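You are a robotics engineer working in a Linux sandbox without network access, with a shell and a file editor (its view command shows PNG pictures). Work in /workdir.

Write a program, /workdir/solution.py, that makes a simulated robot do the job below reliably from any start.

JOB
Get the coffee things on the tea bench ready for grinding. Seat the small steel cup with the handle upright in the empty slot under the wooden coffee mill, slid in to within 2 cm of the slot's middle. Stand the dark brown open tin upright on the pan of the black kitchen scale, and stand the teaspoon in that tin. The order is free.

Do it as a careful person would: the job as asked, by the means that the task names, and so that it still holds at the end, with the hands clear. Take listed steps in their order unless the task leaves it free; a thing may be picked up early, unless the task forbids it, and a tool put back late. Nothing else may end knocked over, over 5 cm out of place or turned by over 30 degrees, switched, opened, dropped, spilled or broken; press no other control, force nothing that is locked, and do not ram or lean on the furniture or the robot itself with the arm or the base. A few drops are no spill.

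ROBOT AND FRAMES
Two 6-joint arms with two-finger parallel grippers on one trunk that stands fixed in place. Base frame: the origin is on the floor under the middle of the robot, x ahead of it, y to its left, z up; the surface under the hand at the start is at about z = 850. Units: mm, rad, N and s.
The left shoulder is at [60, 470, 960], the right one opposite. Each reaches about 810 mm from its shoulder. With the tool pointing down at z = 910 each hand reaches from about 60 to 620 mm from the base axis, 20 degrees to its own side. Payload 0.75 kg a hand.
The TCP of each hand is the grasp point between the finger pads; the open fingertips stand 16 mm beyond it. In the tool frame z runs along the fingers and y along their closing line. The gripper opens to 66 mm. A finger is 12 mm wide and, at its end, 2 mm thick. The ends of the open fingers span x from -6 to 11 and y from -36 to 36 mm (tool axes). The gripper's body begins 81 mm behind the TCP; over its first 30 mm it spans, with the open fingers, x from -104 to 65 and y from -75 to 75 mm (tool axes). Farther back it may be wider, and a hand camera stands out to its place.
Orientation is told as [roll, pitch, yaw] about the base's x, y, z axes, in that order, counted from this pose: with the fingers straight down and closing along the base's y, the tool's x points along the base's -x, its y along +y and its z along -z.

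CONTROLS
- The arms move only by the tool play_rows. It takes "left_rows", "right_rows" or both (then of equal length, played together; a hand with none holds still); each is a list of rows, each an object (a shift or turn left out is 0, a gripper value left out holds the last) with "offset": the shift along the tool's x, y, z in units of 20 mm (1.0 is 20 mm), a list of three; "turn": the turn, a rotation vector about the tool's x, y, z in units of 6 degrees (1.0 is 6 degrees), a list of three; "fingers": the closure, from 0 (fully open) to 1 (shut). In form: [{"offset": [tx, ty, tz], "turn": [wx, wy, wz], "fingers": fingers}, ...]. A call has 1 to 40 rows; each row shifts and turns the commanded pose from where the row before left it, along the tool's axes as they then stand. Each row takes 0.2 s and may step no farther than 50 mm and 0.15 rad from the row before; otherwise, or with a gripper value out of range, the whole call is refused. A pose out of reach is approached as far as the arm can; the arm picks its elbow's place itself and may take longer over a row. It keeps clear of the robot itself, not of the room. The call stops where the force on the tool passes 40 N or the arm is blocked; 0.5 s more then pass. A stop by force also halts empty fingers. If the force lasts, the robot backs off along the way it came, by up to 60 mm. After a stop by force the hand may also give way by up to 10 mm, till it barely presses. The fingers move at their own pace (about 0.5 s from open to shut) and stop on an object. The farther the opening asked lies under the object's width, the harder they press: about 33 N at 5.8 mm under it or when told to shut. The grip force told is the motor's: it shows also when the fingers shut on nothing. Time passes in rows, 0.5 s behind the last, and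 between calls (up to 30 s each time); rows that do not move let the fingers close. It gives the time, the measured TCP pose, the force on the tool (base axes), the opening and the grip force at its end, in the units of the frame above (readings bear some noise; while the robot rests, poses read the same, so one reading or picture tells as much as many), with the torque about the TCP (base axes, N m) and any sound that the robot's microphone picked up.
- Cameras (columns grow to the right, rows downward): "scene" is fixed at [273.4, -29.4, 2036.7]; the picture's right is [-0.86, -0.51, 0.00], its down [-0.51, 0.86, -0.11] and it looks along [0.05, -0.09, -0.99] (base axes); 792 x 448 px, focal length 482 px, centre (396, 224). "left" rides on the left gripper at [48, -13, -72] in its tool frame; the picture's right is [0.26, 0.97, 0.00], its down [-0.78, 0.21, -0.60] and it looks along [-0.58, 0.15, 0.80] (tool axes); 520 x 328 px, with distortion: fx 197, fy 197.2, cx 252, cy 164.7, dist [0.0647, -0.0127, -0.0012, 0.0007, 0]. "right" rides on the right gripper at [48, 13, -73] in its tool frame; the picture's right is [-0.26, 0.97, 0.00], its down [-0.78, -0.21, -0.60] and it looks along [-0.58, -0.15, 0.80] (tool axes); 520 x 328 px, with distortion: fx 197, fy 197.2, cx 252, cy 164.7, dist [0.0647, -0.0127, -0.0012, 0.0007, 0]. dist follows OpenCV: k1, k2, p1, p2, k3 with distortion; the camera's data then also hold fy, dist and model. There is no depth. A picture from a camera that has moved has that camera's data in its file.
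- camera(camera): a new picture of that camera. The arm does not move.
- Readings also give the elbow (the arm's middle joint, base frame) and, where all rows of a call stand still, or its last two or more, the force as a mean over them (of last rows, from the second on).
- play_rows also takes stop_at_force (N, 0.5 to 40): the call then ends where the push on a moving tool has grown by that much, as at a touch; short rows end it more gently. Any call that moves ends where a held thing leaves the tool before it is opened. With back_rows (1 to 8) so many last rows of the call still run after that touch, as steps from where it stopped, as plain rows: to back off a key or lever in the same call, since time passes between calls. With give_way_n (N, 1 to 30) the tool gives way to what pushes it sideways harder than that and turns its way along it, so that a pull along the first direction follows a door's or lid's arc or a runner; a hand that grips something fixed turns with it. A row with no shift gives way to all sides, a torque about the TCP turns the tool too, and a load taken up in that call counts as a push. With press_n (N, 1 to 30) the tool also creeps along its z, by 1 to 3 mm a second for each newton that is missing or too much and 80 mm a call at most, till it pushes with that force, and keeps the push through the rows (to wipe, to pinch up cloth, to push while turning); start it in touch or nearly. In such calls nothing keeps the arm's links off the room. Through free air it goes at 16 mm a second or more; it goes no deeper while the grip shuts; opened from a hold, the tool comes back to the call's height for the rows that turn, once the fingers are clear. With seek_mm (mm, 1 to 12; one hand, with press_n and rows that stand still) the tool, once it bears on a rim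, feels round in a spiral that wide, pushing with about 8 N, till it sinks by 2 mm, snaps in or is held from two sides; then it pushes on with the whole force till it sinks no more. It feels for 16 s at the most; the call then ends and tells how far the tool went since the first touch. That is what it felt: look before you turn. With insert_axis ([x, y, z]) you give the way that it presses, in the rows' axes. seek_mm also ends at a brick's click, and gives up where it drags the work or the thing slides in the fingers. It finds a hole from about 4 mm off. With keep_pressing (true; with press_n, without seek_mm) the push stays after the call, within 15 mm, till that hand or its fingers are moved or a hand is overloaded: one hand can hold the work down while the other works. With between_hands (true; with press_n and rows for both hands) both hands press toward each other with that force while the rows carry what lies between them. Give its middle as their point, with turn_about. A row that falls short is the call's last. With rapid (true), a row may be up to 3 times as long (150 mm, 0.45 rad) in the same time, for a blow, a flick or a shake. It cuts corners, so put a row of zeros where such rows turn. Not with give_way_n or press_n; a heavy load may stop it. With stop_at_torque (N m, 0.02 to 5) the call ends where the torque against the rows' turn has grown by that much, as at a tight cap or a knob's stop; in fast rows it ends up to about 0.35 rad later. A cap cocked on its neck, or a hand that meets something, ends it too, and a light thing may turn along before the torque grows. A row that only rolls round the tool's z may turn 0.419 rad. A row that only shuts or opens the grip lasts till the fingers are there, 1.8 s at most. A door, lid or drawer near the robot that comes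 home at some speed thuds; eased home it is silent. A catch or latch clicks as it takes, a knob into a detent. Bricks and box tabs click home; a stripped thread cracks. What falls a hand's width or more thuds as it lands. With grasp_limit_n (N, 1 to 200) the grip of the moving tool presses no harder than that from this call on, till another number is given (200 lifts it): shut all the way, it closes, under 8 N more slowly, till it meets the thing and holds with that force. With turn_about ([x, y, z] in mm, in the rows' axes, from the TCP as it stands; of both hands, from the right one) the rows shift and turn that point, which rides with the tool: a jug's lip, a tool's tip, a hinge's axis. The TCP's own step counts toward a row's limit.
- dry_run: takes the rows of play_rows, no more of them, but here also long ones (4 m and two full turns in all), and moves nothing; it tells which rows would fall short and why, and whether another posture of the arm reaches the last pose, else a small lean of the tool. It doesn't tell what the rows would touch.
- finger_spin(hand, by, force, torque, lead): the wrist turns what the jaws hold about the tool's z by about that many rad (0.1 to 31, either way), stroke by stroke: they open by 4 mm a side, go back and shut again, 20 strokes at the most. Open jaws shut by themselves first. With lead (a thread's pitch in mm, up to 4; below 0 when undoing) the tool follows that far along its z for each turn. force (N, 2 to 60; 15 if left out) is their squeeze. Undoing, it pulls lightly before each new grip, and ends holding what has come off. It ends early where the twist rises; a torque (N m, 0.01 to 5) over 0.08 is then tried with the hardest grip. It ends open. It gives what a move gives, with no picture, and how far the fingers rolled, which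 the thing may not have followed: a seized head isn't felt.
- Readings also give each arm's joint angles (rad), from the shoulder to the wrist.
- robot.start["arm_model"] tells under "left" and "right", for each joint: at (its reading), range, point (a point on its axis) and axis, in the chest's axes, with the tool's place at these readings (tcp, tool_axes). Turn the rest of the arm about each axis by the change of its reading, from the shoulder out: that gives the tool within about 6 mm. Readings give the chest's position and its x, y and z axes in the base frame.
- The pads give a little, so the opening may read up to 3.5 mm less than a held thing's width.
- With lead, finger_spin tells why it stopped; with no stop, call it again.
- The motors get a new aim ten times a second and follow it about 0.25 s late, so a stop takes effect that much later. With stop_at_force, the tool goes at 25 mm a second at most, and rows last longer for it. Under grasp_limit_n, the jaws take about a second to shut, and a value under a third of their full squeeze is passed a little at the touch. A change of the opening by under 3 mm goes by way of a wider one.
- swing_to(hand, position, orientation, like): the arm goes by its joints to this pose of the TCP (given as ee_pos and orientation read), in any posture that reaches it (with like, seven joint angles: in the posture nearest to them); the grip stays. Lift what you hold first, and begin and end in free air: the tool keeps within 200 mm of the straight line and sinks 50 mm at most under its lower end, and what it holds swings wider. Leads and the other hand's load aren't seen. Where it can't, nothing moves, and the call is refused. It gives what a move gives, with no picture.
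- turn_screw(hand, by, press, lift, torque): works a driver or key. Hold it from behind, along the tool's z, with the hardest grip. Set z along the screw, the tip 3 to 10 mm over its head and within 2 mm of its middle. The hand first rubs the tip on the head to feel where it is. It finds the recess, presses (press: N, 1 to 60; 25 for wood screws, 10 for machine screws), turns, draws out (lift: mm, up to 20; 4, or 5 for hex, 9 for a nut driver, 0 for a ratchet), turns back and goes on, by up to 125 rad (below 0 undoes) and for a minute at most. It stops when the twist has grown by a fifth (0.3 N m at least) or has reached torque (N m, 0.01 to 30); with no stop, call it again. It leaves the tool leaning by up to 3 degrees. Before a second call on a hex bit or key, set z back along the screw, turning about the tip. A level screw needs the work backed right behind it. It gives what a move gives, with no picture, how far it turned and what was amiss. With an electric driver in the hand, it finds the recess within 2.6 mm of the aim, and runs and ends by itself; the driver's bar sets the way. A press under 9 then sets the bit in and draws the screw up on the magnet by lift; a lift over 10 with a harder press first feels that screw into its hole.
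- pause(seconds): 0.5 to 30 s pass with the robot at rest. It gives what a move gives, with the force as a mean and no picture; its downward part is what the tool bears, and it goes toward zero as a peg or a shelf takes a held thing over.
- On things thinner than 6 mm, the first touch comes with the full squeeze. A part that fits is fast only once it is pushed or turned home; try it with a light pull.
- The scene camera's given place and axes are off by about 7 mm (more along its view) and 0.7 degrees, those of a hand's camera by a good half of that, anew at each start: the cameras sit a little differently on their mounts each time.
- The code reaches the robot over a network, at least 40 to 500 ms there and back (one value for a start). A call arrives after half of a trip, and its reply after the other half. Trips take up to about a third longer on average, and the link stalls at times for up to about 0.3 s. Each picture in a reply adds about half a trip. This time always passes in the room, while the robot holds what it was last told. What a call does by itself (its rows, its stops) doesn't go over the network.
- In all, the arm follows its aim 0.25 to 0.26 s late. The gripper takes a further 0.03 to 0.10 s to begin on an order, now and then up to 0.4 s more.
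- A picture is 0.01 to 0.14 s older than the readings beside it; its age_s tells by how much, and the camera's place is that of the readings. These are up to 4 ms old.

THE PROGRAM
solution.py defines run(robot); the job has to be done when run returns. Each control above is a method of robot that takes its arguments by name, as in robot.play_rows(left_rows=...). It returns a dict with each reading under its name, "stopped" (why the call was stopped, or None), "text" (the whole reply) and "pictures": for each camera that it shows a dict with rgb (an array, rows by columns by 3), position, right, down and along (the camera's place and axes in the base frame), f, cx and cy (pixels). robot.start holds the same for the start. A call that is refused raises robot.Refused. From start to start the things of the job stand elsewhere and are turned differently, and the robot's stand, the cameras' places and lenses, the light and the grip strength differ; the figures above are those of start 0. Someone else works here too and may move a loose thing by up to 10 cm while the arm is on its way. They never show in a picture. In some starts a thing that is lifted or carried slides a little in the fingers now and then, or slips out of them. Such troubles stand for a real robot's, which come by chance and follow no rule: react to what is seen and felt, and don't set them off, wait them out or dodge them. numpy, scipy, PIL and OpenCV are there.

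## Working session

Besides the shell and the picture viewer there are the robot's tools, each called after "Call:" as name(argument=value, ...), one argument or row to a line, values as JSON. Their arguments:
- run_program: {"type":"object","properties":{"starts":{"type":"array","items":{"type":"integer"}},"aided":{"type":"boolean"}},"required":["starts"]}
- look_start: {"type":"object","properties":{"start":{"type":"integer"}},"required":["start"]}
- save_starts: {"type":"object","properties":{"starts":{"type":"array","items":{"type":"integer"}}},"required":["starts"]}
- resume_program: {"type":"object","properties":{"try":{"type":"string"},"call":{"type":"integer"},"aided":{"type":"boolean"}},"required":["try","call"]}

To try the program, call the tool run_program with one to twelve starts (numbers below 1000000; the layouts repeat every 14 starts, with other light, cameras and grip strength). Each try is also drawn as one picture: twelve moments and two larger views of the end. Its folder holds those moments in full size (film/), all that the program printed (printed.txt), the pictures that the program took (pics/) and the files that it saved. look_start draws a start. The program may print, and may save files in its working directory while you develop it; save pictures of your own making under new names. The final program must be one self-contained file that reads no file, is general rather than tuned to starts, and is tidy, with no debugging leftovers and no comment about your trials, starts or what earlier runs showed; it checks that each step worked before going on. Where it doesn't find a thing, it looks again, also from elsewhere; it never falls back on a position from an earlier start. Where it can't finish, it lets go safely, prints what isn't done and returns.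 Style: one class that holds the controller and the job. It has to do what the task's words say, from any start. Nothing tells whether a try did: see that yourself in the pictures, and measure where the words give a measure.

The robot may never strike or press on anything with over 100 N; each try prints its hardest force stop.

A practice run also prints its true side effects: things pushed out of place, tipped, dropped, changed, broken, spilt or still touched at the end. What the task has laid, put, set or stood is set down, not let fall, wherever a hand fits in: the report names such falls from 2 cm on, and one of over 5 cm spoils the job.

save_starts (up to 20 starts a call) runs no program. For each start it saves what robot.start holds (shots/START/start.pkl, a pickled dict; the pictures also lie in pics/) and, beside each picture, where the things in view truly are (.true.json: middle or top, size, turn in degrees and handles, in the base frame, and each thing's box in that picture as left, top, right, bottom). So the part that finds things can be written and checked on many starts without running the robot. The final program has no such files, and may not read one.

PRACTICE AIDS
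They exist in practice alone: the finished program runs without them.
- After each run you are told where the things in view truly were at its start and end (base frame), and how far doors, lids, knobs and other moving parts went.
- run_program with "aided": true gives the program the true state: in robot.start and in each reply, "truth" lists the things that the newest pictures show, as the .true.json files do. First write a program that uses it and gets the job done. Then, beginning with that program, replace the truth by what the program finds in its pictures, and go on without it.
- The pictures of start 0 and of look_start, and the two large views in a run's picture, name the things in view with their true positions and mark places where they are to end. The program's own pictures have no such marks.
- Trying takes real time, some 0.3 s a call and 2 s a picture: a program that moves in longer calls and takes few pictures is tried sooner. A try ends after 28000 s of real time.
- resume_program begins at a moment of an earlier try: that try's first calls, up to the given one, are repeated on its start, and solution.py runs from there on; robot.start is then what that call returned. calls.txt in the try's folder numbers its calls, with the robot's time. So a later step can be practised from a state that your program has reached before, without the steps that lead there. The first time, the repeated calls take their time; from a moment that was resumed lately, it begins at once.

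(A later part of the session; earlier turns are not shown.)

```bash
cd /workdir; ls; ls dev; cat dev/p1_head.py
```

```text
dev
pics
runs
shots
show_truth.py
solution.py
start0
__pycache__
calf.py
calo.py
ex.py
fingers.pkl
kin.py
mont.py
objs.pkl
p1_head.py
p2_core.py
t1.py
t2.py
t3.py
track.py
vis.py
"""Get the coffee things ready: the tin onto the scale, the cup into the mill, the spoon into the tin.

The things are first found by colour and shape in the scene picture. Their outlines, and those
of the fingers, are then fitted to the edges in each picture of the right hand's camera. One
Kalman filter holds the poses of the things together with the errors of the joints and of both
cameras, so that every move is planned for where the hand truly is. Units: mm and rad.
"""
from types import SimpleNamespace

import cv2
import numpy as np
from scipy.spatial import ConvexHull

BENCH = 850.0
UP = np.array([0.0, 0.0, 1.0])
FULL_OPENING = 66.0
DEG = np.pi / 180

# Shapes. A thing's origin is the middle of its foot. The mill's slot, the cup's handle,
# the scale's display and the spoon's handle all lie toward the thing's own -x.
TIN_RADIUS, TIN_HEIGHT, TIN_FLOOR = 33.5, 85.0, 7.0
CUP_RADIUS, CUP_HEIGHT = 39.2, 55.0
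CUP_HANDLE = np.array([-48.0, 0.0, 40.0])
MILL_HALF = 75.0
SLOT_MIDDLE = np.array([-5.0, 0.0, 12.0])
SCALE_HALF = np.array([110.0, 85.0])
PAN_MIDDLE = np.array([18.0, 0.0, 18.0])
SPOON_TIP = np.array([65.0, 0.0, 5.0])
FINGERTIP_CORNERS = np.array([[8.8, 0.0, 16.0], [-1.0, 0.0, 16.0]])

# What an edge looks like toward its marked side: lighter, lighter or bluer, or any change.
LIGHTER, PALER, ANY = 0, 1, 2


def unit(v):
    return v / np.maximum(np.linalg.norm(v, axis=-1, keepdims=True), 1e-9)


def rotation(vector):
    return cv2.Rodrigues(np.asarray(vector, float))[0]


def rotation_vector(matrix):
    return cv2.Rodrigues(np.ascontiguousarray(matrix, float))[0].ravel()


def frame(position, axes=np.eye(3)):
    pose = np.eye(4)
    pose[:3, :3], pose[:3, 3] = axes, position
    return pose


def nudged(pose, shift, turn=(0.0, 0.0, 0.0)):
    """The pose shifted, and turned about its own origin, in its parent's axes."""
    return frame(pose[:3, 3] + shift, rotation(turn) @ pose[:3, :3])


def difference(start, end):
    return np.r_[end[:3, 3] - start[:3, 3], rotation_vector(end[:3, :3] @ start[:3, :3].T)]


def carried(pose, points):
    return np.asarray(points, float) @ pose[:3, :3].T + pose[:3, 3]


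def level(heading):
    return np.array([np.cos(heading), np.sin(heading), 0.0])


def heading_of(vector):
    return np.arctan2(vector[1], vector[0])


def tilt_of(pose):
    return np.arccos(np.clip(pose[2, 2], -1, 1))


def standing(position, heading):
    return frame(position, rotation(UP * heading))


def hand_pose(position, heading, lean, point=(0.0, 0.0, 0.0)):
    """Tool pose with `point` at `position`, the fingers leaning from straight down toward `heading`."""
    axes = rotation(UP * heading) @ rotation([0, -lean, 0]) @ np.diag([-1.0, 1.0, -1.0])
    return frame(position - axes @ point, axes)


def edges(points, along, toward, kind):
    """Edge samples as rows: point, direction of the edge, direction of its marked side, kind."""
    ones = np.ones((len(points), 1))
    return np.hstack([points, ones * along, ones * toward, ones * kind])


def segment(start, end, toward, kind, count):
    start, end = np.array(start, float), np.array(end, float)
    points = start + (np.arange(count)[:, None] + 0.5) / count * (end - start)
    return edges(points, unit(end - start), np.array(toward, float), kind)


def ring(radius, height, kind, count):
    outward = np.array([level(a) for a in np.arange(count) * 2 * np.pi / count])
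    return edges(outward * radius + UP * height, np.cross(UP, outward), outward, kind)


def facing(rows, eye):
    return (rows[:, 6:9] * (eye - rows[:, :3])).sum(1) > 0


def flanks(foot_radius, top_radius, height, eye, kind, count):
    """The two straight outlines of an upright tapered drum."""
    radius = foot_radius + (top_radius - foot_radius) * eye[2] / height
    distance = np.hypot(eye[0], eye[1])
    if distance < 1.15 * abs(radius):
        return []
    sides = [level(heading_of(eye) + s * np.arccos(radius / distance)) for s in (-1, 1)]
    return [segment(s * foot_radius, s * top_radius + UP * height, s, kind, count) for s in sides]


def slab_outline(low, high, rounding, eye, kind, counts, trim=0.0):
    """The outline of a box with rounded edges."""
    low, high = np.array(low, float) + rounding, np.array(high, float) - rounding
    rows = []
    for k in np.flatnonzero(counts):
        i, j = (k + 1) % 3, (k + 2) % 3
        for si, sj in ((-1, -1), (-1, 1), (1, -1), (1, 1)):
            a = low.copy()
            a[i], a[j] = (high if si > 0 else low)[i], (high if sj > 0 else low)[j]
            if (si * (eye[i] - a[i]) > rounding) == (sj * (eye[j] - a[j]) > rounding):
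                continue
            b = a.copy()
            a[k], b[k] = low[k] + trim, high[k] - trim
            out = unit(np.cross(b - a, a - eye))
            out *= np.sign(out[i] * si + out[j] * sj)
            rows.append(segment(a + rounding * out, b + rounding * out, out, kind, counts[k]))
    return rows


def outline(name, eye, opening):
    """Edge samples of a thing, as seen from `eye` in the thing's own frame."""
    if name == 'fingers':
        rows, gap = [], opening / 2
        for s in (-1, 1):
            rows += [segment([8.8, s * (gap + 2.2), 16], [16.9, s * (gap + 19.5), -24], [1, 0, 1], LIGHTER, 14),
                     segment([7.8, s * gap, 16], [0, s * gap, 16], [0, -s, 0], LIGHTER, 6),
                     segment([-1, s * gap, 16], [-22.5, s * (gap + 5.9), -44], [0, -s, 0], LIGHTER, 14)]
    elif name == 'mill':
        rows = slab_outline([-75, -75, 0], [75, 75, 12], 3.5, eye, LIGHTER, (12, 16, 2))
        rows += slab_outline([-66, -66, 91.3], [66, 66, 102.4], 1, eye, ANY, (8, 12, 1))
        hopper = ring(51.6, 155, ANY, 24)
        rows.append(hopper[facing(hopper, eye) | (eye[2] > 175)])
        for s in (-1, 1):
            rows.append(segment([-58, s * 62, 14], [-58, s * 62, 86], [0, s, 0], ANY, 8))
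            if eye[0] < -80 and s * eye[1] < 50:
                rows.append(segment([-58, s * 50.5, 14], [-58, s * 50.5, 86], [0, s, 0], LIGHTER, 10))
    elif name == 'scale':
        rows = slab_outline([*-SCALE_HALF, 3], [*SCALE_HALF, 18], 2, eye, LIGHTER, (16, 14, 0), trim=15)
    elif name == 'tin':
        foot, rim = ring(TIN_RADIUS, 0.5, PALER, 40), ring(TIN_RADIUS, TIN_HEIGHT, LIGHTER, 48)
        lip = ring(TIN_RADIUS - 0.9, TIN_HEIGHT, LIGHTER, 48)
        rows = [foot[facing(foot, eye)], rim[~facing(rim, eye)], lip[facing(lip, eye)]]
        rows += flanks(TIN_RADIUS, TIN_RADIUS, TIN_HEIGHT, eye, PALER, 10)
    elif name == 'cup':
        foot, rim = ring(35.6, 0.5, ANY, 40), ring(CUP_RADIUS, CUP_HEIGHT, ANY, 32)
        rows = [foot[facing(foot, eye)], segment([-60, -9, 37.2], [-60, 9, 37.2], [-1, 0, -1], ANY, 5)]
        rows += [segment([-58, s * 9.8, 42], [-41, s * 9.8, 42], [0, s, 0], ANY, 5) for s in (-1, 1)]
        rows += flanks(35.6, CUP_RADIUS, CUP_HEIGHT, eye, ANY, 8)
        from_above = eye[2] - CUP_HEIGHT > 0.15 * np.hypot(eye[0], eye[1])
        rows.append(ring(37.7, CUP_HEIGHT, LIGHTER, 48) if from_above else rim[facing(rim, eye)])
    else:
        bowl = ring(1.0, 0.0, PALER, 24)
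        bowl = bowl[bowl[:, 0] > -0.95]
        rows = [edges(bowl[:, :3] * [20, 12.3, 1] + [45, 0, 6], bowl[:, 3:6] * [20, 12.3, 1], -bowl[:, 6:9], PALER),
                segment([-64, -4, 2], [-64, 4, 2], [1, 0, 0], PALER, 4)]
        rows += [segment([-62, s * 5, 2], [18, s * 2.2, 5], [0, -s, 0], PALER, 18) for s in (-1, 1)]
    return np.vstack(rows)


def block(low, high):
    return ConvexHull([[x, y, z] for x in (low[0], high[0]) for y in (low[1], high[1])
                       for z in (low[2], high[2])]).equations


def drum(foot_radius, top_radius, foot, top):
    return ConvexHull(np.vstack([ring(foot_radius, foot, 0, 16), ring(top_radius, top, 0, 16)])[:, :3]).equations


def blocked(solid, eye, points):
    """Which of the points a convex solid hides from the eye."""
    speed = (points - eye) @ solid[:, :3].T
    crossing = -(solid[:, :3] @ eye + solid[:, 3]) / np.where(abs(speed) < 1e-9, 1e-9, speed)
    return np.where(speed < 0, crossing, 0).max(1).clip(0) < np.where(speed < 0, 1, crossing).min(1).clip(None, 1)


def sampled(image, pixels):
    pixels = pixels.clip(-9, 9999).astype(np.float32)
    return cv2.remap(image, pixels[..., 0], pixels[..., 1], cv2.INTER_LINEAR)


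def ramp(values, zero, one):
    return np.clip((values - zero) / (one - zero), 0, 1)


# Convex parts, a little smaller than the things, that hide what lies behind them.
SOLIDS = {
    'mill': [block([-72, -72, 1], [72, 72, 10.5]), block([-56, -60, 12], [56, -52, 91]),
             block([-56, 52, 12], [56, 60, 91]), block([50, -60, 12], [56, 60, 91]),
             block([-64, -64, 93], [64, 64, 101]), drum(18, 49, 102, 153)],
    'scale': [block([-105, -80, 4], [105, 80, 16])],
    'tin': [drum(31.5, 31.5, 2, 83.5)],
    'cup': [drum(34, 37, 2, 53.5), block([-58, -8, 38.5], [-38, 8, 41])],
    'spoon': [],
}

# The left finger as convex parts in the tool frame, y counted from its pad.
FINGER_PARTS = [
    np.array([[9, 0, 16], [9, 2.5, 16], [-1.2, 0, 16], [-1.2, 2.5, 16], [20, 26, -38], [20, 0, -38],
              [-25, 6, -50], [-25, 26, -50]]),
    np.array([[x, y, z] for x, z in ((29, -46), (36, -60), (-22, -46), (-22, -66)) for y in (5, 40)]),
]

# How the things look from above: the height of that look, the headings to try, and regions
# (u along the thing, v across, r from its middle) with the colour that each of them has.
LOOKS = {
    'scale': (18, np.arange(-180, 180, 6), [
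        ('dark', lambda u, v, r: (abs(u - 18) < 85) & (abs(v) < 78)),
        ('light', lambda u, v, r: (np.maximum(abs(u) - 110, abs(v) - 85) - 14) ** 2 < 50),
        ('light', lambda u, v, r: (abs(u + 86) < 11) & (abs(v) < 28))]),
    'mill': (102, np.arange(-45, 45, 6), [
        ('brown', lambda u, v, r: (np.maximum(abs(u), abs(v)) < 62) & (r > 64)),
        ('dark', lambda u, v, r: r < 35),
        ('not brown', lambda u, v, r: abs(np.maximum(abs(u), abs(v)) - 82) < 8)]),
    'tin': (TIN_HEIGHT, [0], [
        ('black', lambda u, v, r: r < 26),
        ('not black', lambda u, v, r: abs(r - 41) < 4),
        ('light', lambda u, v, r: abs(r - 46) < 6),
        ('not green', lambda u, v, r: abs(r - 34) < 6)]),
    'cup': (CUP_HEIGHT, np.arange(-180, 180, 10), [
        ('grey', lambda u, v, r: r < 34),
        ('not grey', lambda u, v, r: (abs(r - 50) < 5) & ((u > 0) | (abs(v) > 14))),
        ('steel', lambda u, v, r: (abs(u + 51) < 8) & (abs(v) < 8))]),
    'spoon': (4, np.arange(-180, 180, 5), [
        ('bluer', lambda u, v, r: np.hypot((u - 45) / 17, v / 10) < 1),
        ('not bluer', lambda u, v, r: (abs(np.hypot((u - 45) / 28, v / 20) - 1) < 0.15) & (u > 24)),
        ('bluer', lambda u, v, r: (abs(u + 40) < 22) & (abs(v) < 3)),
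        ('bluer', lambda u, v, r: (abs(u) < 20) & (abs(v) < 2)),
        ('not bluer', lambda u, v, r: (abs(u + 22) < 42) & (abs(abs(v) - 12) < 3))]),
}

# The filter's state: six numbers for each of these.
SLOTS = {name: slice(6 * i, 6 * i + 6) for i, name in enumerate(
    ('joints', 'mount', 'scene', 'mill', 'scale', 'tin', 'cup', 'spoon'))}
```

```bash
cd /workdir; cat dev/p2_core.py; cat dev/t3.py
```

```text
class CoffeeJob:
    """The right arm's controller, its sight and the job. A step that goes wrong raises RuntimeError."""

    ARM_JOINTS = [0, 1, 3, 4, 5, 6]

    def __init__(self, robot):
        self.robot = robot
        start = robot.start
        model = start['arm_model']['right']
        chest = frame(start['chest position'], np.array(start['chest axes']).T)
        self.rest_joints, self.limits = (np.array(model[k])[self.ARM_JOINTS] for k in ('at', 'range'))
        self.pivots = carried(chest, model['point'])[self.ARM_JOINTS]
        self.axes = unit(np.array(model['axis'])[self.ARM_JOINTS]) @ chest[:3, :3].T
        self.rest_tool = chest @ frame(model['tcp'], rotation(rotation_vector(np.array(model['tool_axes']).T)))
        self.shoulder = self.pivots[1]
        self.read(start)
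        self.mount = np.linalg.inv(self.forward(self.joints)) @ self.stated_camera(start['pictures']['right'])

        self.state = np.zeros(6 * len(SLOTS))
        self.spread = np.zeros((len(self.state),) * 2)
        self.loosen('joints', np.array([1.2, 1.0, 1.0, 3.0, 2.5, 3.5]) * DEG)
        self.loosen('mount', [4, 4, 4.5, 0.3 * DEG, 0.3 * DEG, 0.3 * DEG])
        self.loosen('scene', [8, 8, 14, 0.7 * DEG, 0.7 * DEG, 0.7 * DEG])
        self.things = {}
        self.held = None
        self.seen_from = self.joints
        self.random = np.random.default_rng(0)

    # ---- the arm

    def read(self, reply):
        self.joints = np.array(reply['right_joint angles'])[self.ARM_JOINTS]
        self.opening = reply['right_gripper_width']
        self.force = np.array(reply['right_wrist_force'])

    def forward(self, joints, jacobian=False):
        links, lines = np.eye(4), []
        for pivot, axis, angle in zip(self.pivots, self.axes, joints - self.rest_joints):
            lines.append((carried(links, pivot), links[:3, :3] @ axis))
            turn = rotation(axis * angle)
            links = links @ frame(pivot - turn @ pivot, turn)
        tool = links @ self.rest_tool
        if not jacobian:
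            return tool
        pivots, axes = np.array(lines).transpose(1, 0, 2)
        return tool, np.vstack([np.cross(axes, tool[:3, 3] - pivots).T, axes.T])

    def inverse(self, pose, joints):
        """Joint angles for the pose, starting from the given ones, and the miss in mm."""
        weights = np.array([1, 1, 1, 200, 200, 200])
        for _ in range(60):
            tool, jacobian = self.forward(joints, jacobian=True)
            miss, jacobian = weights * difference(tool, pose), weights[:, None] * jacobian
            if np.linalg.norm(miss) < 0.02:
                break
            step = np.linalg.solve(jacobian.T @ jacobian + 30 * np.eye(6), jacobian.T @ miss)
            joints = np.clip(joints + step * min(1, 0.4 / abs(step).max()), *self.limits.T)
        return joints, np.linalg.norm(miss)

    def posture(self, pose):
        """Joint readings that reach the pose with the elbow up and the wrist unflipped, or None."""
        offsets = self.state[SLOTS['joints']]
        waist = heading_of(pose[:3, 3] - 200 * pose[:3, 2] - self.shoulder)
        for roll in (0.0, 2.0, -2.0):
            joints, miss = self.inverse(pose, np.array([waist, 0.2, 1.5, 0.0, 1.2, roll]))
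            margin = np.minimum(joints - offsets - self.limits[:, 0], self.limits[:, 1] - joints + offsets)
            if miss < 1 and margin.min() > 0.04 and joints[2] > 0.4:
                return joints - offsets
        return None

    def tool(self):
        """Where the tool truly is."""
        return self.forward(self.joints + self.state[SLOTS['joints']])

    def play(self, rows, **options):
        try:
            reply = self.robot.play_rows(right_rows=rows, **options)
        except self.robot.Refused as refusal:
            raise RuntimeError(f'a move was refused ({refusal})') from None
        self.read(reply)
        if reply['stopped']:
            raise RuntimeError(f"a move was stopped ({reply['stopped']})")

    def follow(self, path, speed):
        """Play a path of read poses, given as a function of 0..1, easing in and out."""
        probes = [path(t) for t in np.linspace(0, 1, 13)]
        steps = np.array([difference(a, b) for a, b in zip(probes, probes[1:])])
        seconds = 12 * max(np.linalg.norm(steps[:, :3], axis=1).max() / speed,
                           np.linalg.norm(steps[:, 3:], axis=1).max() / min(0.65, speed / 160))
        times = np.linspace(0, 1, int(np.ceil(1.25 * seconds / 0.2 + 1e-6)) + 1)
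        poses = [path(t) for t in (times + (1 - np.cos(np.pi * times)) / 2 * 0.7) / 1.7]
        rows = []
        for a, b in zip(poses, poses[1:]):
            step = np.linalg.inv(a) @ b
            rows.append({'offset': (step[:3, 3] / 20).tolist(),
                         'turn': (rotation_vector(step[:3, :3]) / (6 * DEG)).tolist()})
        for first in range(0, len(rows), 40):
            self.play(rows[first:first + 40])

    def go(self, pose, speed=100, within=4.0, tries=4):
        """Move the tool straight to a true pose, and again while friction leaves it short."""
        offsets = self.state[SLOTS['joints']]
        joints, miss = self.inverse(pose, self.joints + offsets)
        if miss > 15:
            raise RuntimeError('a pose is out of reach')
        goal = self.forward(joints - offsets)
        for _ in range(tries):
            start = self.forward(self.joints)
            gap = difference(start, goal)
            if np.linalg.norm(gap[:3]) < within and np.linalg.norm(gap[3:]) < within * 0.7 * DEG:
                return
            self.follow(lambda t: nudged(start, gap[:3] * t, gap[3:] * t), speed)

    def swing(self, pose, speed=140, within=6.0):
        """Move to a true pose by the joints, for large turns in free air."""
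        start, goal = self.joints, self.posture(pose)
        if goal is None:
            raise RuntimeError('a pose is out of reach')
        self.follow(lambda t: self.forward(start + (goal - start) * t), speed)
        self.go(pose, within=within, tries=2)

    def rise(self, height, speed=100):
        tool = self.tool()
        if tool[2, 3] < height - 8:
            self.go(nudged(tool, UP * (height - tool[2, 3])), speed, within=8, tries=2)

    def set_fingers(self, opening):
        self.play([{'fingers': 1 - opening / FULL_OPENING}])

    def touch_down(self, expected):
        """Lower the tool in short steps till it no longer follows; `expected` is the TCP's height then."""
        spot, lag = self.tool(), 0.0
        for _ in range(16):
            start, before = self.forward(self.joints), self.tool()
            gap = difference(before, spot)
            step = 3.0 if before[2, 3] < expected + 7 else 6.0
            shift = np.r_[0.6 * gap[:2], -step]
            self.follow(lambda t: nudged(start, shift * t), 25)
            height = self.tool()[2, 3]
            sunk = before[2, 3] - height
            lag = lag + step - sunk if sunk < 0.5 * step else 0.0
            if height < expected - 7 or (lag > 4.5 and height < expected + 6) or lag > 14:
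                break
        return height - expected

    # ---- the filter

    def loosen(self, name, deviations):
        self.spread[SLOTS[name], SLOTS[name]] += np.diag(np.square(deviations))

    def suppose(self, name, pose, deviations):
        """Start anew on a thing's pose: in the base frame, or in the tool's while it is held."""
        self.things[name] = pose
        self.state[SLOTS[name]] = self.spread[SLOTS[name]] = self.spread[:, SLOTS[name]] = 0
        self.loosen(name, deviations)

    def suppose_standing(self, name, pose, off, turned=4 * DEG):
        self.suppose(name, pose, [off, off, 0.4, 0.003, 0.003, turned])

    def relative(self, name, state=None):
        change = (self.state if state is None else state)[SLOTS[name]]
        return nudged(self.things[name], change[:3], change[3:])

    def pose(self, name):
        return self.tool() @ self.relative(name) if name == self.held else self.relative(name)

    def place(self, name):
        return self.pose(name)[:3, 3]

    def in_camera(self, view, name, state):
        """A thing's pose in the frame of the view's camera, or the base's for the name None."""
        tool = self.forward(view.joints + state[SLOTS['joints']])
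        error = state[SLOTS['mount' if view.on_hand else 'scene']]
        camera = nudged(self.mount if view.on_hand else view.stated, error[:3], error[3:])
        from_base = np.linalg.inv(tool @ camera if view.on_hand else camera)
        if name is None:
            return from_base
        if name == 'fingers':
            return from_base @ tool
        return from_base @ (tool if name == self.held else np.eye(4)) @ self.relative(name, state)

    # ---- sight

    @staticmethod
    def stated_camera(picture):
        axes = np.array([picture['right'], picture['down'], picture['along']]).T
        return frame(picture['position'], rotation(rotation_vector(axes)))

    def take(self, camera, picture=None):
        """A picture freed of distortion, with its gradients of lightness and of blueness."""
        picture = picture or self.robot.camera(camera=camera)['pictures'][camera]
        view = SimpleNamespace(on_hand=camera == 'right', stated=self.stated_camera(picture), opening=self.opening,
                               focal=np.array([picture['f'], picture.get('fy', picture['f'])]),
                               centre=np.array([picture['cx'], picture['cy']]), rgb=np.float32(picture['rgb']))
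        view.inside = np.ones(view.rgb.shape[:2], np.uint8)
        if 'dist' in picture:
            matrix = np.vstack([np.c_[np.diag(view.focal), view.centre], UP])
            maps = cv2.initUndistortRectifyMap(matrix, np.array(picture['dist'], float), None, matrix,
                                               view.inside.shape[::-1], cv2.CV_32FC1)
            view.rgb = cv2.remap(view.rgb, *maps, cv2.INTER_CUBIC, borderMode=cv2.BORDER_REPLICATE).clip(0, 255)
            view.inside = cv2.remap(view.inside, *maps, cv2.INTER_NEAREST)
        view.inside = view.clear = cv2.erode(view.inside, np.ones((5, 5), np.uint8), borderValue=0)
        smooth = cv2.GaussianBlur(view.rgb, (0, 0), 0.8)
        tones = np.dstack([view.rgb.mean(2), 350 * (smooth[..., 2] - smooth[..., 0]) / (smooth.sum(2) + 90)])
        view.fine, view.coarse = (np.dstack([cv2.Sobel(cv2.GaussianBlur(tones, (0, 0), blur), -1, *order) / 8
                                             for order in ((1, 0), (0, 1))]) for blur in (0.8, 1.6))
        if view.on_hand:
            self.joints = self.inverse(view.stated @ np.linalg.inv(self.mount), self.joints)[0]
        view.joints = self.joints
        moved = min(1.0, np.linalg.norm(self.joints - self.seen_from) / 0.8)
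        self.loosen('joints', (0.15 + 0.85 * moved) * np.array([0.35, 0.4, 0.5, 0.6, 0.5, 0.7]) * DEG)
        self.seen_from = self.joints
        if view.on_hand:
            if view.opening > 60:
                self.observe(view, 'fingers', 0.5)
            self.mask_fingers(view)
        return view

    @staticmethod
    def pixels(view, points):
        return points[..., :2] / points[..., 2:].clip(3) * view.focal + view.centre

    def mask_fingers(self, view):
        tool, clear = self.in_camera(view, 'fingers', self.state), view.inside.copy()
        for part in FINGER_PARTS:
            for side in (-1, 1):
                corners = self.pixels(view, carried(tool, (part + [0, view.opening / 2, 0]) * [1, side, 1]))
                cv2.fillConvexPoly(clear, cv2.convexHull(np.int32(corners.round())), 0)
        view.clear = cv2.erode(clear, np.ones((7, 7), np.uint8))

    def visible_edges(self, view, name, state):
        """The thing's edge samples in view: pixels, normals, kinds, and how the state moves them."""
        pose = self.in_camera(view, name, state)
        rows = outline(name, np.linalg.inv(pose)[:3, 3], view.opening)
        points = carried(pose, rows[:, :3])
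        shown = (points[:, 2] > 15) & (sampled(view.clear, self.pixels(view, points)[:, None])[:, 0] > 0)
        for other in self.things if name != 'fingers' else ():
            back = np.linalg.inv(self.in_camera(view, other, state))
            for solid in SOLIDS[other]:
                shown &= ~blocked(solid, back[:3, 3], carried(back, points))
        if shown.sum() < 14:
            return None
        rows, points = rows[shown], points[shown]
        pixels = self.pixels(view, points)
        along, toward = (self.pixels(view, points + 0.1 * rows[:, k:k + 3] @ pose[:3, :3].T) - pixels for k in (3, 6))
        normals = unit(along)[:, ::-1] * [1, -1]
        normals *= np.where((normals * toward).sum(1) < 0, -1, 1)[:, None]
        slopes, numbers = np.zeros((len(rows), 2, len(state))), np.arange(len(state))
        for part in {'joints', 'mount' if view.on_hand else 'scene', name} & set(SLOTS):
            for i in numbers[SLOTS[part]]:
                moved = carried(self.in_camera(view, name, state + 1e-4 * (numbers == i)), rows[:, :3])
                slopes[..., i] = (self.pixels(view, moved) - pixels) / 1e-4
        return SimpleNamespace(pixels=pixels, normals=normals, kinds=rows[:, 9:], slopes=slopes,
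                               noise=np.hypot(0.6, 0.4 * view.focal[0] / points[:, 2]))

    @staticmethod
    def contrast(view, gradients, seen, pixels):
        """How strongly the picture shows each edge sample's kind of edge at the given pixels."""
        values = sampled(gradients, pixels)
        across = values[..., :2] * seen.normals[:, None, :1] + values[..., 2:] * seen.normals[:, None, 1:]
        light, blue = across[..., 0], across[..., 1]
        strength = np.select([seen.kinds == LIGHTER, seen.kinds == PALER], [light, np.maximum(light, blue)],
                             np.hypot(light, 0.6 * blue))
        return strength.clip(0) * (sampled(view.clear, pixels) > 0)

    def match(self, view, seen, pixels, reach):
        """Offset along its normal to the edge near each sample, and that edge's clarity from 0 to 1."""
        offsets = np.arange(-reach - 0.5, reach + 0.6, 0.5)
        line = pixels[:, None] + offsets[:, None] * seen.normals[:, None]
        along = seen.normals[:, None, ::-1] * [1, -1]
        strength = sum(self.contrast(view, view.fine, seen, line + k * along) for k in (-1.5, 0, 1.5)) / 3
        before, middle, after = strength[:, :-2], strength[:, 1:-1], strength[:, 2:]
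        peaks = (middle >= before) & (middle > after) & (middle > 0.8) & (before > 0) & (after > 0)
        merit = peaks * np.sqrt(middle) * np.exp(-0.5 * (offsets[1:-1] / (0.8 * reach)) ** 2)
        best = np.arange(len(pixels)), merit.argmax(1)
        a, b, c = before[best], middle[best], after[best]
        found = merit[best] > 0
        return found * (offsets[1:-1][best[1]] + 0.25 * (a - c) / np.minimum(a - 2 * b + c, -1e-6)), found * b / (b + 2)

    def settle(self, view, seen, around, state, reaches):
        """Pull the state onto the nearby edges. Gives the state, its spread and how well the edges agree."""
        rates = np.einsum('nij,ni->nj', seen.slopes, seen.normals)
        for reach in reaches:
            offsets, clarity = self.match(view, seen, seen.pixels + seen.slopes @ (state - around), reach)
            weights = clarity / (1 + (offsets / (0.35 * reach)) ** 2) / seen.noise ** 2 * min(1, 50 / len(rates))
            information = rates.T @ (rates * weights[:, None])
            spread = np.linalg.solve(np.eye(len(state)) + self.spread @ information, self.spread)
            state = self.state + spread @ rates.T @ (weights * (offsets + rates @ (state - self.state)))
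        return state, (spread + spread.T) / 2, np.mean(np.minimum(1, 1.3 * clarity) * np.exp(-offsets ** 2 / 2))

    def fit(self, view, name):
        """The best fit of a thing's outline within the present spread: its quality, state and spread."""
        seen = self.visible_edges(view, name, self.state)
        if seen is None:
            return 0.0, self.state, self.spread
        values, vectors = np.linalg.eigh(self.spread)
        root = vectors * np.sqrt(values.clip(1e-14))
        modes = np.linalg.svd((seen.slopes @ root).reshape(-1, len(root)), full_matrices=False)[2][:6]
        effect = seen.slopes @ root @ modes.T
        guesses = self.random.normal(0, 1.3, (4000, 6)) * np.linspace(0, 1, 4000)[:, None] ** 0.2
        jitter = np.minimum(0.6, 1.5 / np.sqrt((effect ** 2).sum(1).mean(0) + 1e-9))
        for _ in range(3):
            strength = self.contrast(view, view.coarse, seen, seen.pixels[:, None] + (effect @ guesses.T).swapaxes(1, 2))
            order = np.argsort(0.002 * (guesses ** 2).sum(1) - (strength / (strength + 3)).mean(0))
            leaders = []
            for guess in guesses[order[:150]]:
                if len(leaders) < 6 and all(np.linalg.norm((guess - other) / jitter) > 3 for other in leaders):
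                    leaders.append(guess)
            guesses = np.vstack([leaders, *(g + self.random.normal(0, jitter, (150, 6)) for g in leaders)])

        def surprise(state):
            return np.sum((modes @ np.linalg.solve(root, state - self.state)) ** 2)

        fits = [self.settle(view, seen, self.state, self.state + root @ modes.T @ g, (3, 2, 2)) for g in leaders]
        state, spread, quality = max(fits, key=lambda f: f[2] - 0.004 * surprise(f[0]))
        for reaches in ((3, 2), (2, 2)):
            seen = self.visible_edges(view, name, state)
            if seen is None:
                return 0.0, self.state, self.spread
            state, spread, quality = self.settle(view, seen, state, state, reaches)
        return quality - 0.005 * max(0.0, surprise(state) - 15), state, spread

    def observe(self, view, name, least=0.55):
        """Take in what the view shows of a thing, if its outline fits well enough."""
        quality, state, spread = self.fit(view, name)
        if quality >= least:
            self.state, self.spread = state, spread
        return quality >= least

    def colour_maps(self, view, height, xs, ys):
        """The picture laid onto a level plane, as degrees of the colours in LOOKS."""
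        base = self.in_camera(view, None, self.state)

        def laid(z):
            grid = np.stack([*np.meshgrid(xs, ys, indexing='ij'), np.full((len(xs), len(ys)), z)], -1)
            pixels = self.pixels(view, carried(base, grid))
            return sampled(view.rgb, pixels), sampled(view.clear, pixels) > 0

        rgb, known = laid(BENCH)
        if known.sum() < 100:
            return None
        rgb = rgb[known]
        bench = np.median(rgb[rgb.sum(1) >= np.percentile(rgb.sum(1), 55)], axis=0)
        rgb, known = laid(height)
        rgb = np.float32(rgb / bench)
        light, total = rgb.mean(2), rgb.sum(2) + 0.3
        blue, red = (rgb[..., 2] - rgb[..., 0]) / total, (rgb[..., 0] - rgb[..., 1]) / total
        around = cv2.medianBlur(np.uint8((128 + 1000 * blue).clip(0, 255)), 17) / 1000 - 0.128
        maps = {'dark': ramp(light, 0.45, 0.3), 'black': ramp(light, 0.24, 0.14), 'light': ramp(light, 0.3, 0.5),
                'brown': ramp(red, 0.015, 0.045), 'green': ramp(red, -0.005, -0.03),
                'steel': ramp(blue, 0.005, 0.035) * ramp(light, 0.15, 0.3),
                'grey': ramp(blue, 0.005, 0.03) * ramp(light, 0.12, 0.22) * ramp(light, 1.0, 0.8),
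                'bluer': ramp(blue - around, 0.005, 0.04) * ramp(light, 0.3, 0.45)}
        maps.update({'not ' + colour: 1 - values for colour, values in list(maps.items())})
        return {colour: np.float32(np.where(known, values, 0.3)) for colour, values in maps.items()}

    def candidates(self, view, name, support=BENCH, middle=(480, -170), half=(330, 430)):
        """The places that look most like the thing standing on a support, best first, with their likeness."""
        height, headings, regions = LOOKS[name]
        cell = 2.0 if name == 'spoon' else 2.5
        xs, ys = (np.arange(m - h, m + h, cell) for m, h in zip(middle, half))
        maps = self.colour_maps(view, support + height, xs, ys)
        if maps is None:
            return []
        span = np.arange(-(size := 70 if name == 'scale' else 46), size + 1) * cell
        x, y = np.meshgrid(span, span, indexing='ij')
        scores = []
        for heading in np.radians(headings):
            u, v = x * np.cos(heading) + y * np.sin(heading), y * np.cos(heading) - x * np.sin(heading)
            score = 1.0
            for colour, region in regions:
                kernel = np.float32(region(u, v, np.hypot(x, y)))
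                score = score * cv2.filter2D(maps[colour], -1, kernel / kernel.sum(), borderType=cv2.BORDER_CONSTANT)
            scores.append(score)
        best, turns, found = np.max(scores, 0), np.argmax(scores, 0), []
        for _ in range(4):
            i, j = np.unravel_index(best.argmax(), best.shape)
            found.append((float(best[i, j]), standing([xs[i], ys[j], support], headings[turns[i, j]] * DEG)))
            best[np.hypot(*np.meshgrid(xs - xs[i], ys - ys[j], indexing='ij')) < 40] = 0
        return found

import sys,time;exec(open('p1_head.py').read()+open('p2_core.py').read())
import vis,glob;from ex import truth
np.set_printoptions(linewidth=200,suppress=True,precision=2)
S=sorted(int(f.split('/')[2]) for f in glob.glob('../shots/*/start.pkl'))
res={}
for s in S:
    st=vis.shot(s);j=CoffeeJob(SimpleNamespace(start=st));v=j.take('scene',st['pictures']['scene'])
    pan=np.array(truth(st,'kitchen scale pan')['top'])
    T=dict(scale=pan-[18,0,0],mill=pan+[-223,390,0],tin=truth(st,'ground coffee tin')['centre'],cup=np.add(truth(st,'grounds cup')['centre'],[10,0,0]),spoon=truth(st,'teaspoon')['centre'])
    for n in T:
        t0=time.time();C=j.candidates(v,n);R=[];keep=j.state.copy(),j.spread.copy()
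        for sc,p in C:
            j.suppose_standing(n,p,4);R.append((sc,j.fit(v,n)[0],np.linalg.norm(p[:2,3]-T[n][:2])<45,p[0,3],p[1,3]))
        del j.things[n]
        ok=[r for r in R if r[2]];bad=[r for r in R if not r[2]]
        res.setdefault(n,[]).append((s,*(ok[0][:2] if ok else (0,0)),*(max(bad,key=lambda r:r[0]*r[1])),time.time()-t0))
for n,r in res.items():
    r=np.array(r,float);print(n,'true like',np.percentile(r[:,1],[0,10,50]),'q',np.percentile(r[:,2],[0,10,50]),'false like',np.percentile(r[:,3],[50,90,100]),'q',np.percentile(r[:,4],[50,90,100]),'t',r[:,-1].mean().round(1))
    print(r[np.argsort(r[:,1]*r[:,2]-r[:,3]*r[:,4])[:3],:8])
```

```bash
cd /workdir/dev; cat vis.py ex.py; sed -i 's/max(bad,key=lambda r:r\[0\]\*r\[1\])/max(bad,key=lambda r:r[0]*r[1],default=(0,0,0,0,0))/' t3.py; time python3 t3.py
```

```text
import numpy as np,cv2
from kin import *
class Cam:
    def __init__(s,p):
        s.img=p['rgb']; s.c=np.array(p['position'],float)
        s.R=Rot.from_matrix(np.array([p['right'],p['down'],p['along']]).T).as_matrix()
        s.K=np.array([[p['f'],0,p['cx']],[0,p.get('fy',p['f']),p['cy']],[0,0,1.]])
        s.d=np.array(p.get('dist',np.zeros(5)),float)
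    def proj(s,P):
        X=(np.asarray(P,float)-s.c)@s.R
        z=np.where(X[...,2]>1,X[...,2],np.nan);x=X[...,0]/z;y=X[...,1]/z
        r2=x*x+y*y;k1,k2,p1,p2,k3=s.d
        r2=np.where(r2<3.2,r2,np.nan)
        g=1+k1*r2+k2*r2*r2
        return np.stack([s.K[0,0]*(x*g+2*p1*x*y+p2*(r2+2*x*x))+s.K[0,2],s.K[1,1]*(y*g+p1*(r2+2*y*y)+2*p2*x*y)+s.K[1,2]],-1)
    def ray(s,uv):
        n=cv2.undistortPointsIter(np.array(uv,float).reshape(-1,1,2),s.K,s.d,None,None,(3,50,1e-9)).reshape(-1,2)
        return np.c_[n,np.ones(len(n))]@s.R.T
    def onz(s,uv,z):
        r=s.ray(uv);return s.c+r*((z-s.c[2])/r[:,2])[:,None]
def circle(c,r,z,n=60):
    a=np.linspace(0,2*np.pi,n);return np.c_[c[0]+r*np.cos(a),c[1]+r*np.sin(a),np.full(n,z)]
def rect(c,sx,sy,z,n=12):
    C=np.array([[1,1],[1,-1],[-1,-1],[-1,1],[1,1]])*[sx/2,sy/2]+c[:2]
    P=np.vstack([np.linspace(C[i],C[i+1],n) for i in range(4)]);return np.c_[P,np.full(len(P),z)]
def draw(cam,polys,sc=2,col=(0,255,0),img=None,gam=0.7):
    if img is None:
        img=cv2.resize((255*(cam.img/255.)**gam).astype(np.uint8),None,fx=sc,fy=sc,interpolation=cv2.INTER_CUBIC)
    for P in polys:
        uv=(cam.proj(P)+0.5)*sc-0.5
        for a,b in zip(uv[:-1],uv[1:]):
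            if np.isfinite(a).all() and np.isfinite(b).all(): cv2.line(img,tuple((a*16).astype(int)),tuple((b*16).astype(int)),col,1,cv2.LINE_AA,4)
    return img
def grid(ims,cols,out):
    h=max(i.shape[0] for i in ims);w=max(i.shape[1] for i in ims)
    M=np.zeros((h*((len(ims)+cols-1)//cols),w*cols,3),np.uint8)
    for k,i in enumerate(ims): M[(k//cols)*h:(k//cols)*h+i.shape[0],(k%cols)*w:(k%cols)*w+i.shape[1]]=i
    cv2.imwrite(out,M[...,::-1])
def load(run):
    import pickle
    L=pickle.load(open(f'/workdir/runs/{run}/log.pkl','rb'));D={};last=None
    for o in L:
        if 'right_ee_pos' in o: last=o
        for c,p in o['pictures'].items():
            cam=Cam(p);cam.state=last;cam.truth=o.get('truth');cam.pic=p
            D[(o.get('tag') or ('start' if o is L[0] else 'x%d'%len(D)))+('' if c=='right' else '_'+c)]=cam
    return D
def crop(img,box,sc,gam=0.7,ticks=10):
    x0,y0,x1,y1=box
    a=cv2.resize((255*(img[y0:y1,x0:x1]/255.)**gam).astype(np.uint8),None,fx=sc,fy=sc,interpolation=cv2.INTER_CUBIC)
    if ticks:
        for x in range(-(-x0//ticks)*ticks,x1,ticks):
            X=int((x-x0+0.5)*sc);cv2.line(a,(X,0),(X,6),(255,0,0));
            if x%(2*ticks)==0: cv2.putText(a,str(x),(X-12,18),0,0.4,(255,0,0))
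        for y in range(-(-y0//ticks)*ticks,y1,ticks):
            Y=int((y-y0+0.5)*sc);cv2.line(a,(0,Y),(6,Y),(255,0,0))
            if y%(2*ticks)==0: cv2.putText(a,str(y),(8,Y+4),0,0.4,(255,0,0))
    return a
def shot(s):
    import pickle,json
    st=pickle.load(open(f'/workdir/shots/{s}/start.pkl','rb'))
    st['truth']=json.load(open(f'/workdir/shots/{s}/pics/000_scene.true.json'))['things']
    return st
def rectify(cam,c,z,half,res):
    a=np.arange(-half,half,res)
    X,Y=np.meshgrid(c[0]-a,c[1]-a,indexing='ij')
    uv=np.nan_to_num(cam.proj(np.stack([X,Y,np.full_like(X,z)],-1)),nan=-1).astype(np.float32)
    return cv2.remap(cam.img,uv[...,0],uv[...,1],cv2.INTER_CUBIC)
import numpy as np,pickle,time
from kin import *
class Ex:
    def __init__(s,robot):
        s.r=robot; s.last=robot.start; s.log=[robot.start]
        s.cmd={h:s.pose(h) for h in('left','right')}
    def pose(s,h): return np.array(s.last[h+'_ee_pos'],float),rpy(s.last[h+'_orientation'])
    def note(s,o,tag=''):
        o['tag']=tag; s.log.append(o)
        if 'right_ee_pos' in o: s.last=o
        return o
    def move(s,h,p,R=None,f=None,step=25,ang=0.12,frm='cmd',tag='',**kw):
        p0,R0_=s.cmd[h] if frm=='cmd' else s.pose(h)
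        p=np.array(p,float); R=R0_ if R is None else R
        w=Rot.from_matrix(R0_.T@R).as_rotvec()
        n=max(1,int(np.ceil(max(np.linalg.norm(p-p0)/step,np.linalg.norm(w)/ang))))
        rows=[];Rc=R0_
        for i in range(n):
            row={'offset':list(Rc.T@(p-p0)/n/20),'turn':list(w/n/np.radians(6))}
            if f is not None: row['fingers']=f
            rows.append(row);Rc=Rc@rot(w/n)
        o=s.note(s.r.play_rows(**{h+'_rows':rows},**kw),tag)
        s.cmd[h]=(p,R)
        pm,Rm=s.pose(h)
        print(tag,'t',o['time'],'err',(pm-p).round(1),np.degrees(Rot.from_matrix(Rm@R.T).as_rotvec()).round(1),'F',o[h+'_wrist_force'],'w',o[h+'_gripper_width'],o[h+'_grip_force'],'q',o[h+'_joint angles'],'stop',o['stopped'],list(o.get('pictures',{})))
        return o
    def cam(s,c,tag=''):
        o=s.r.camera(camera=c); o['tag']=tag; s.log.append(o); return o
    def save(s):
        pickle.dump(s.log,open('log.pkl','wb'))
def truth(o,name):
    for t in o['truth'] if isinstance(o['truth'],list) else o['truth']['things']:
        if t['name']==name: return t
scale true like [0.65 0.83 0.86] q [0.51 0.56 0.86] false like [0.67 0.78 0.81] q [0.72 0.96 0.99] t 1.1
[[ 102.      0.65    0.59    0.62    0.98    0.    675.   -295.  ]
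 [ 114.      0.85    0.51    0.67    0.88    0.    672.5  -335.  ]
 [   0.      0.85    0.61    0.66    0.97    0.    667.5  -335.  ]]
mill true like [0.78 0.84 0.9 ] q [0.73 0.76 0.81] false like [0.29 0.41 0.44] q [0.42 0.77 0.83] t 0.5
[[  9.     0.86   0.85   0.4    0.83   0.   475.    22.5 ]
 [  3.     0.94   0.77   0.33   0.77   0.   455.    77.5 ]
 [112.     0.87   0.79   0.28   0.77   0.   410.    20.  ]]
tin true like [0.42 0.63 0.83] q [0.78 0.84 0.88] false like [0.3  0.35 0.35] q [0.4  0.54 0.82] t 0.3
[[ 103.      0.42    0.9     0.32    0.32    0.    452.5    35.  ]
 [   5.      0.63    0.91    0.26    0.82    0.    562.5  -337.5 ]
 [ 107.      0.63    0.84    0.29    0.54    0.    715.     42.5 ]]
cup true like [0.   0.15 0.66] q [0.   0.13 0.73] false like [0.63 0.8  0.9 ] q [0.49 0.61 0.65] t 0.7
[[   8.      0.      0.      0.74    0.49    0.    520.   -470.  ]
 [   2.      0.      0.      0.71    0.46    0.    712.5   132.5 ]
 [   6.      0.      0.      0.43    0.45    0.    597.5  -285.  ]]
spoon true like [0.04 0.17 0.34] q [0.48 0.51 0.59] false like [0.05 0.15 0.18] q [0.66 0.73 0.76] t 4.0
[[  8.     0.04   0.52   0.16   0.72   0.   410.    82.  ]
 [104.     0.1    0.48   0.13   0.68   0.   416.    88.  ]
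 [115.     0.16   0.61   0.15   0.72   0.   370.    56.  ]]
real	3m43.859s
user	4m11.434s
sys	0m2.943s
```

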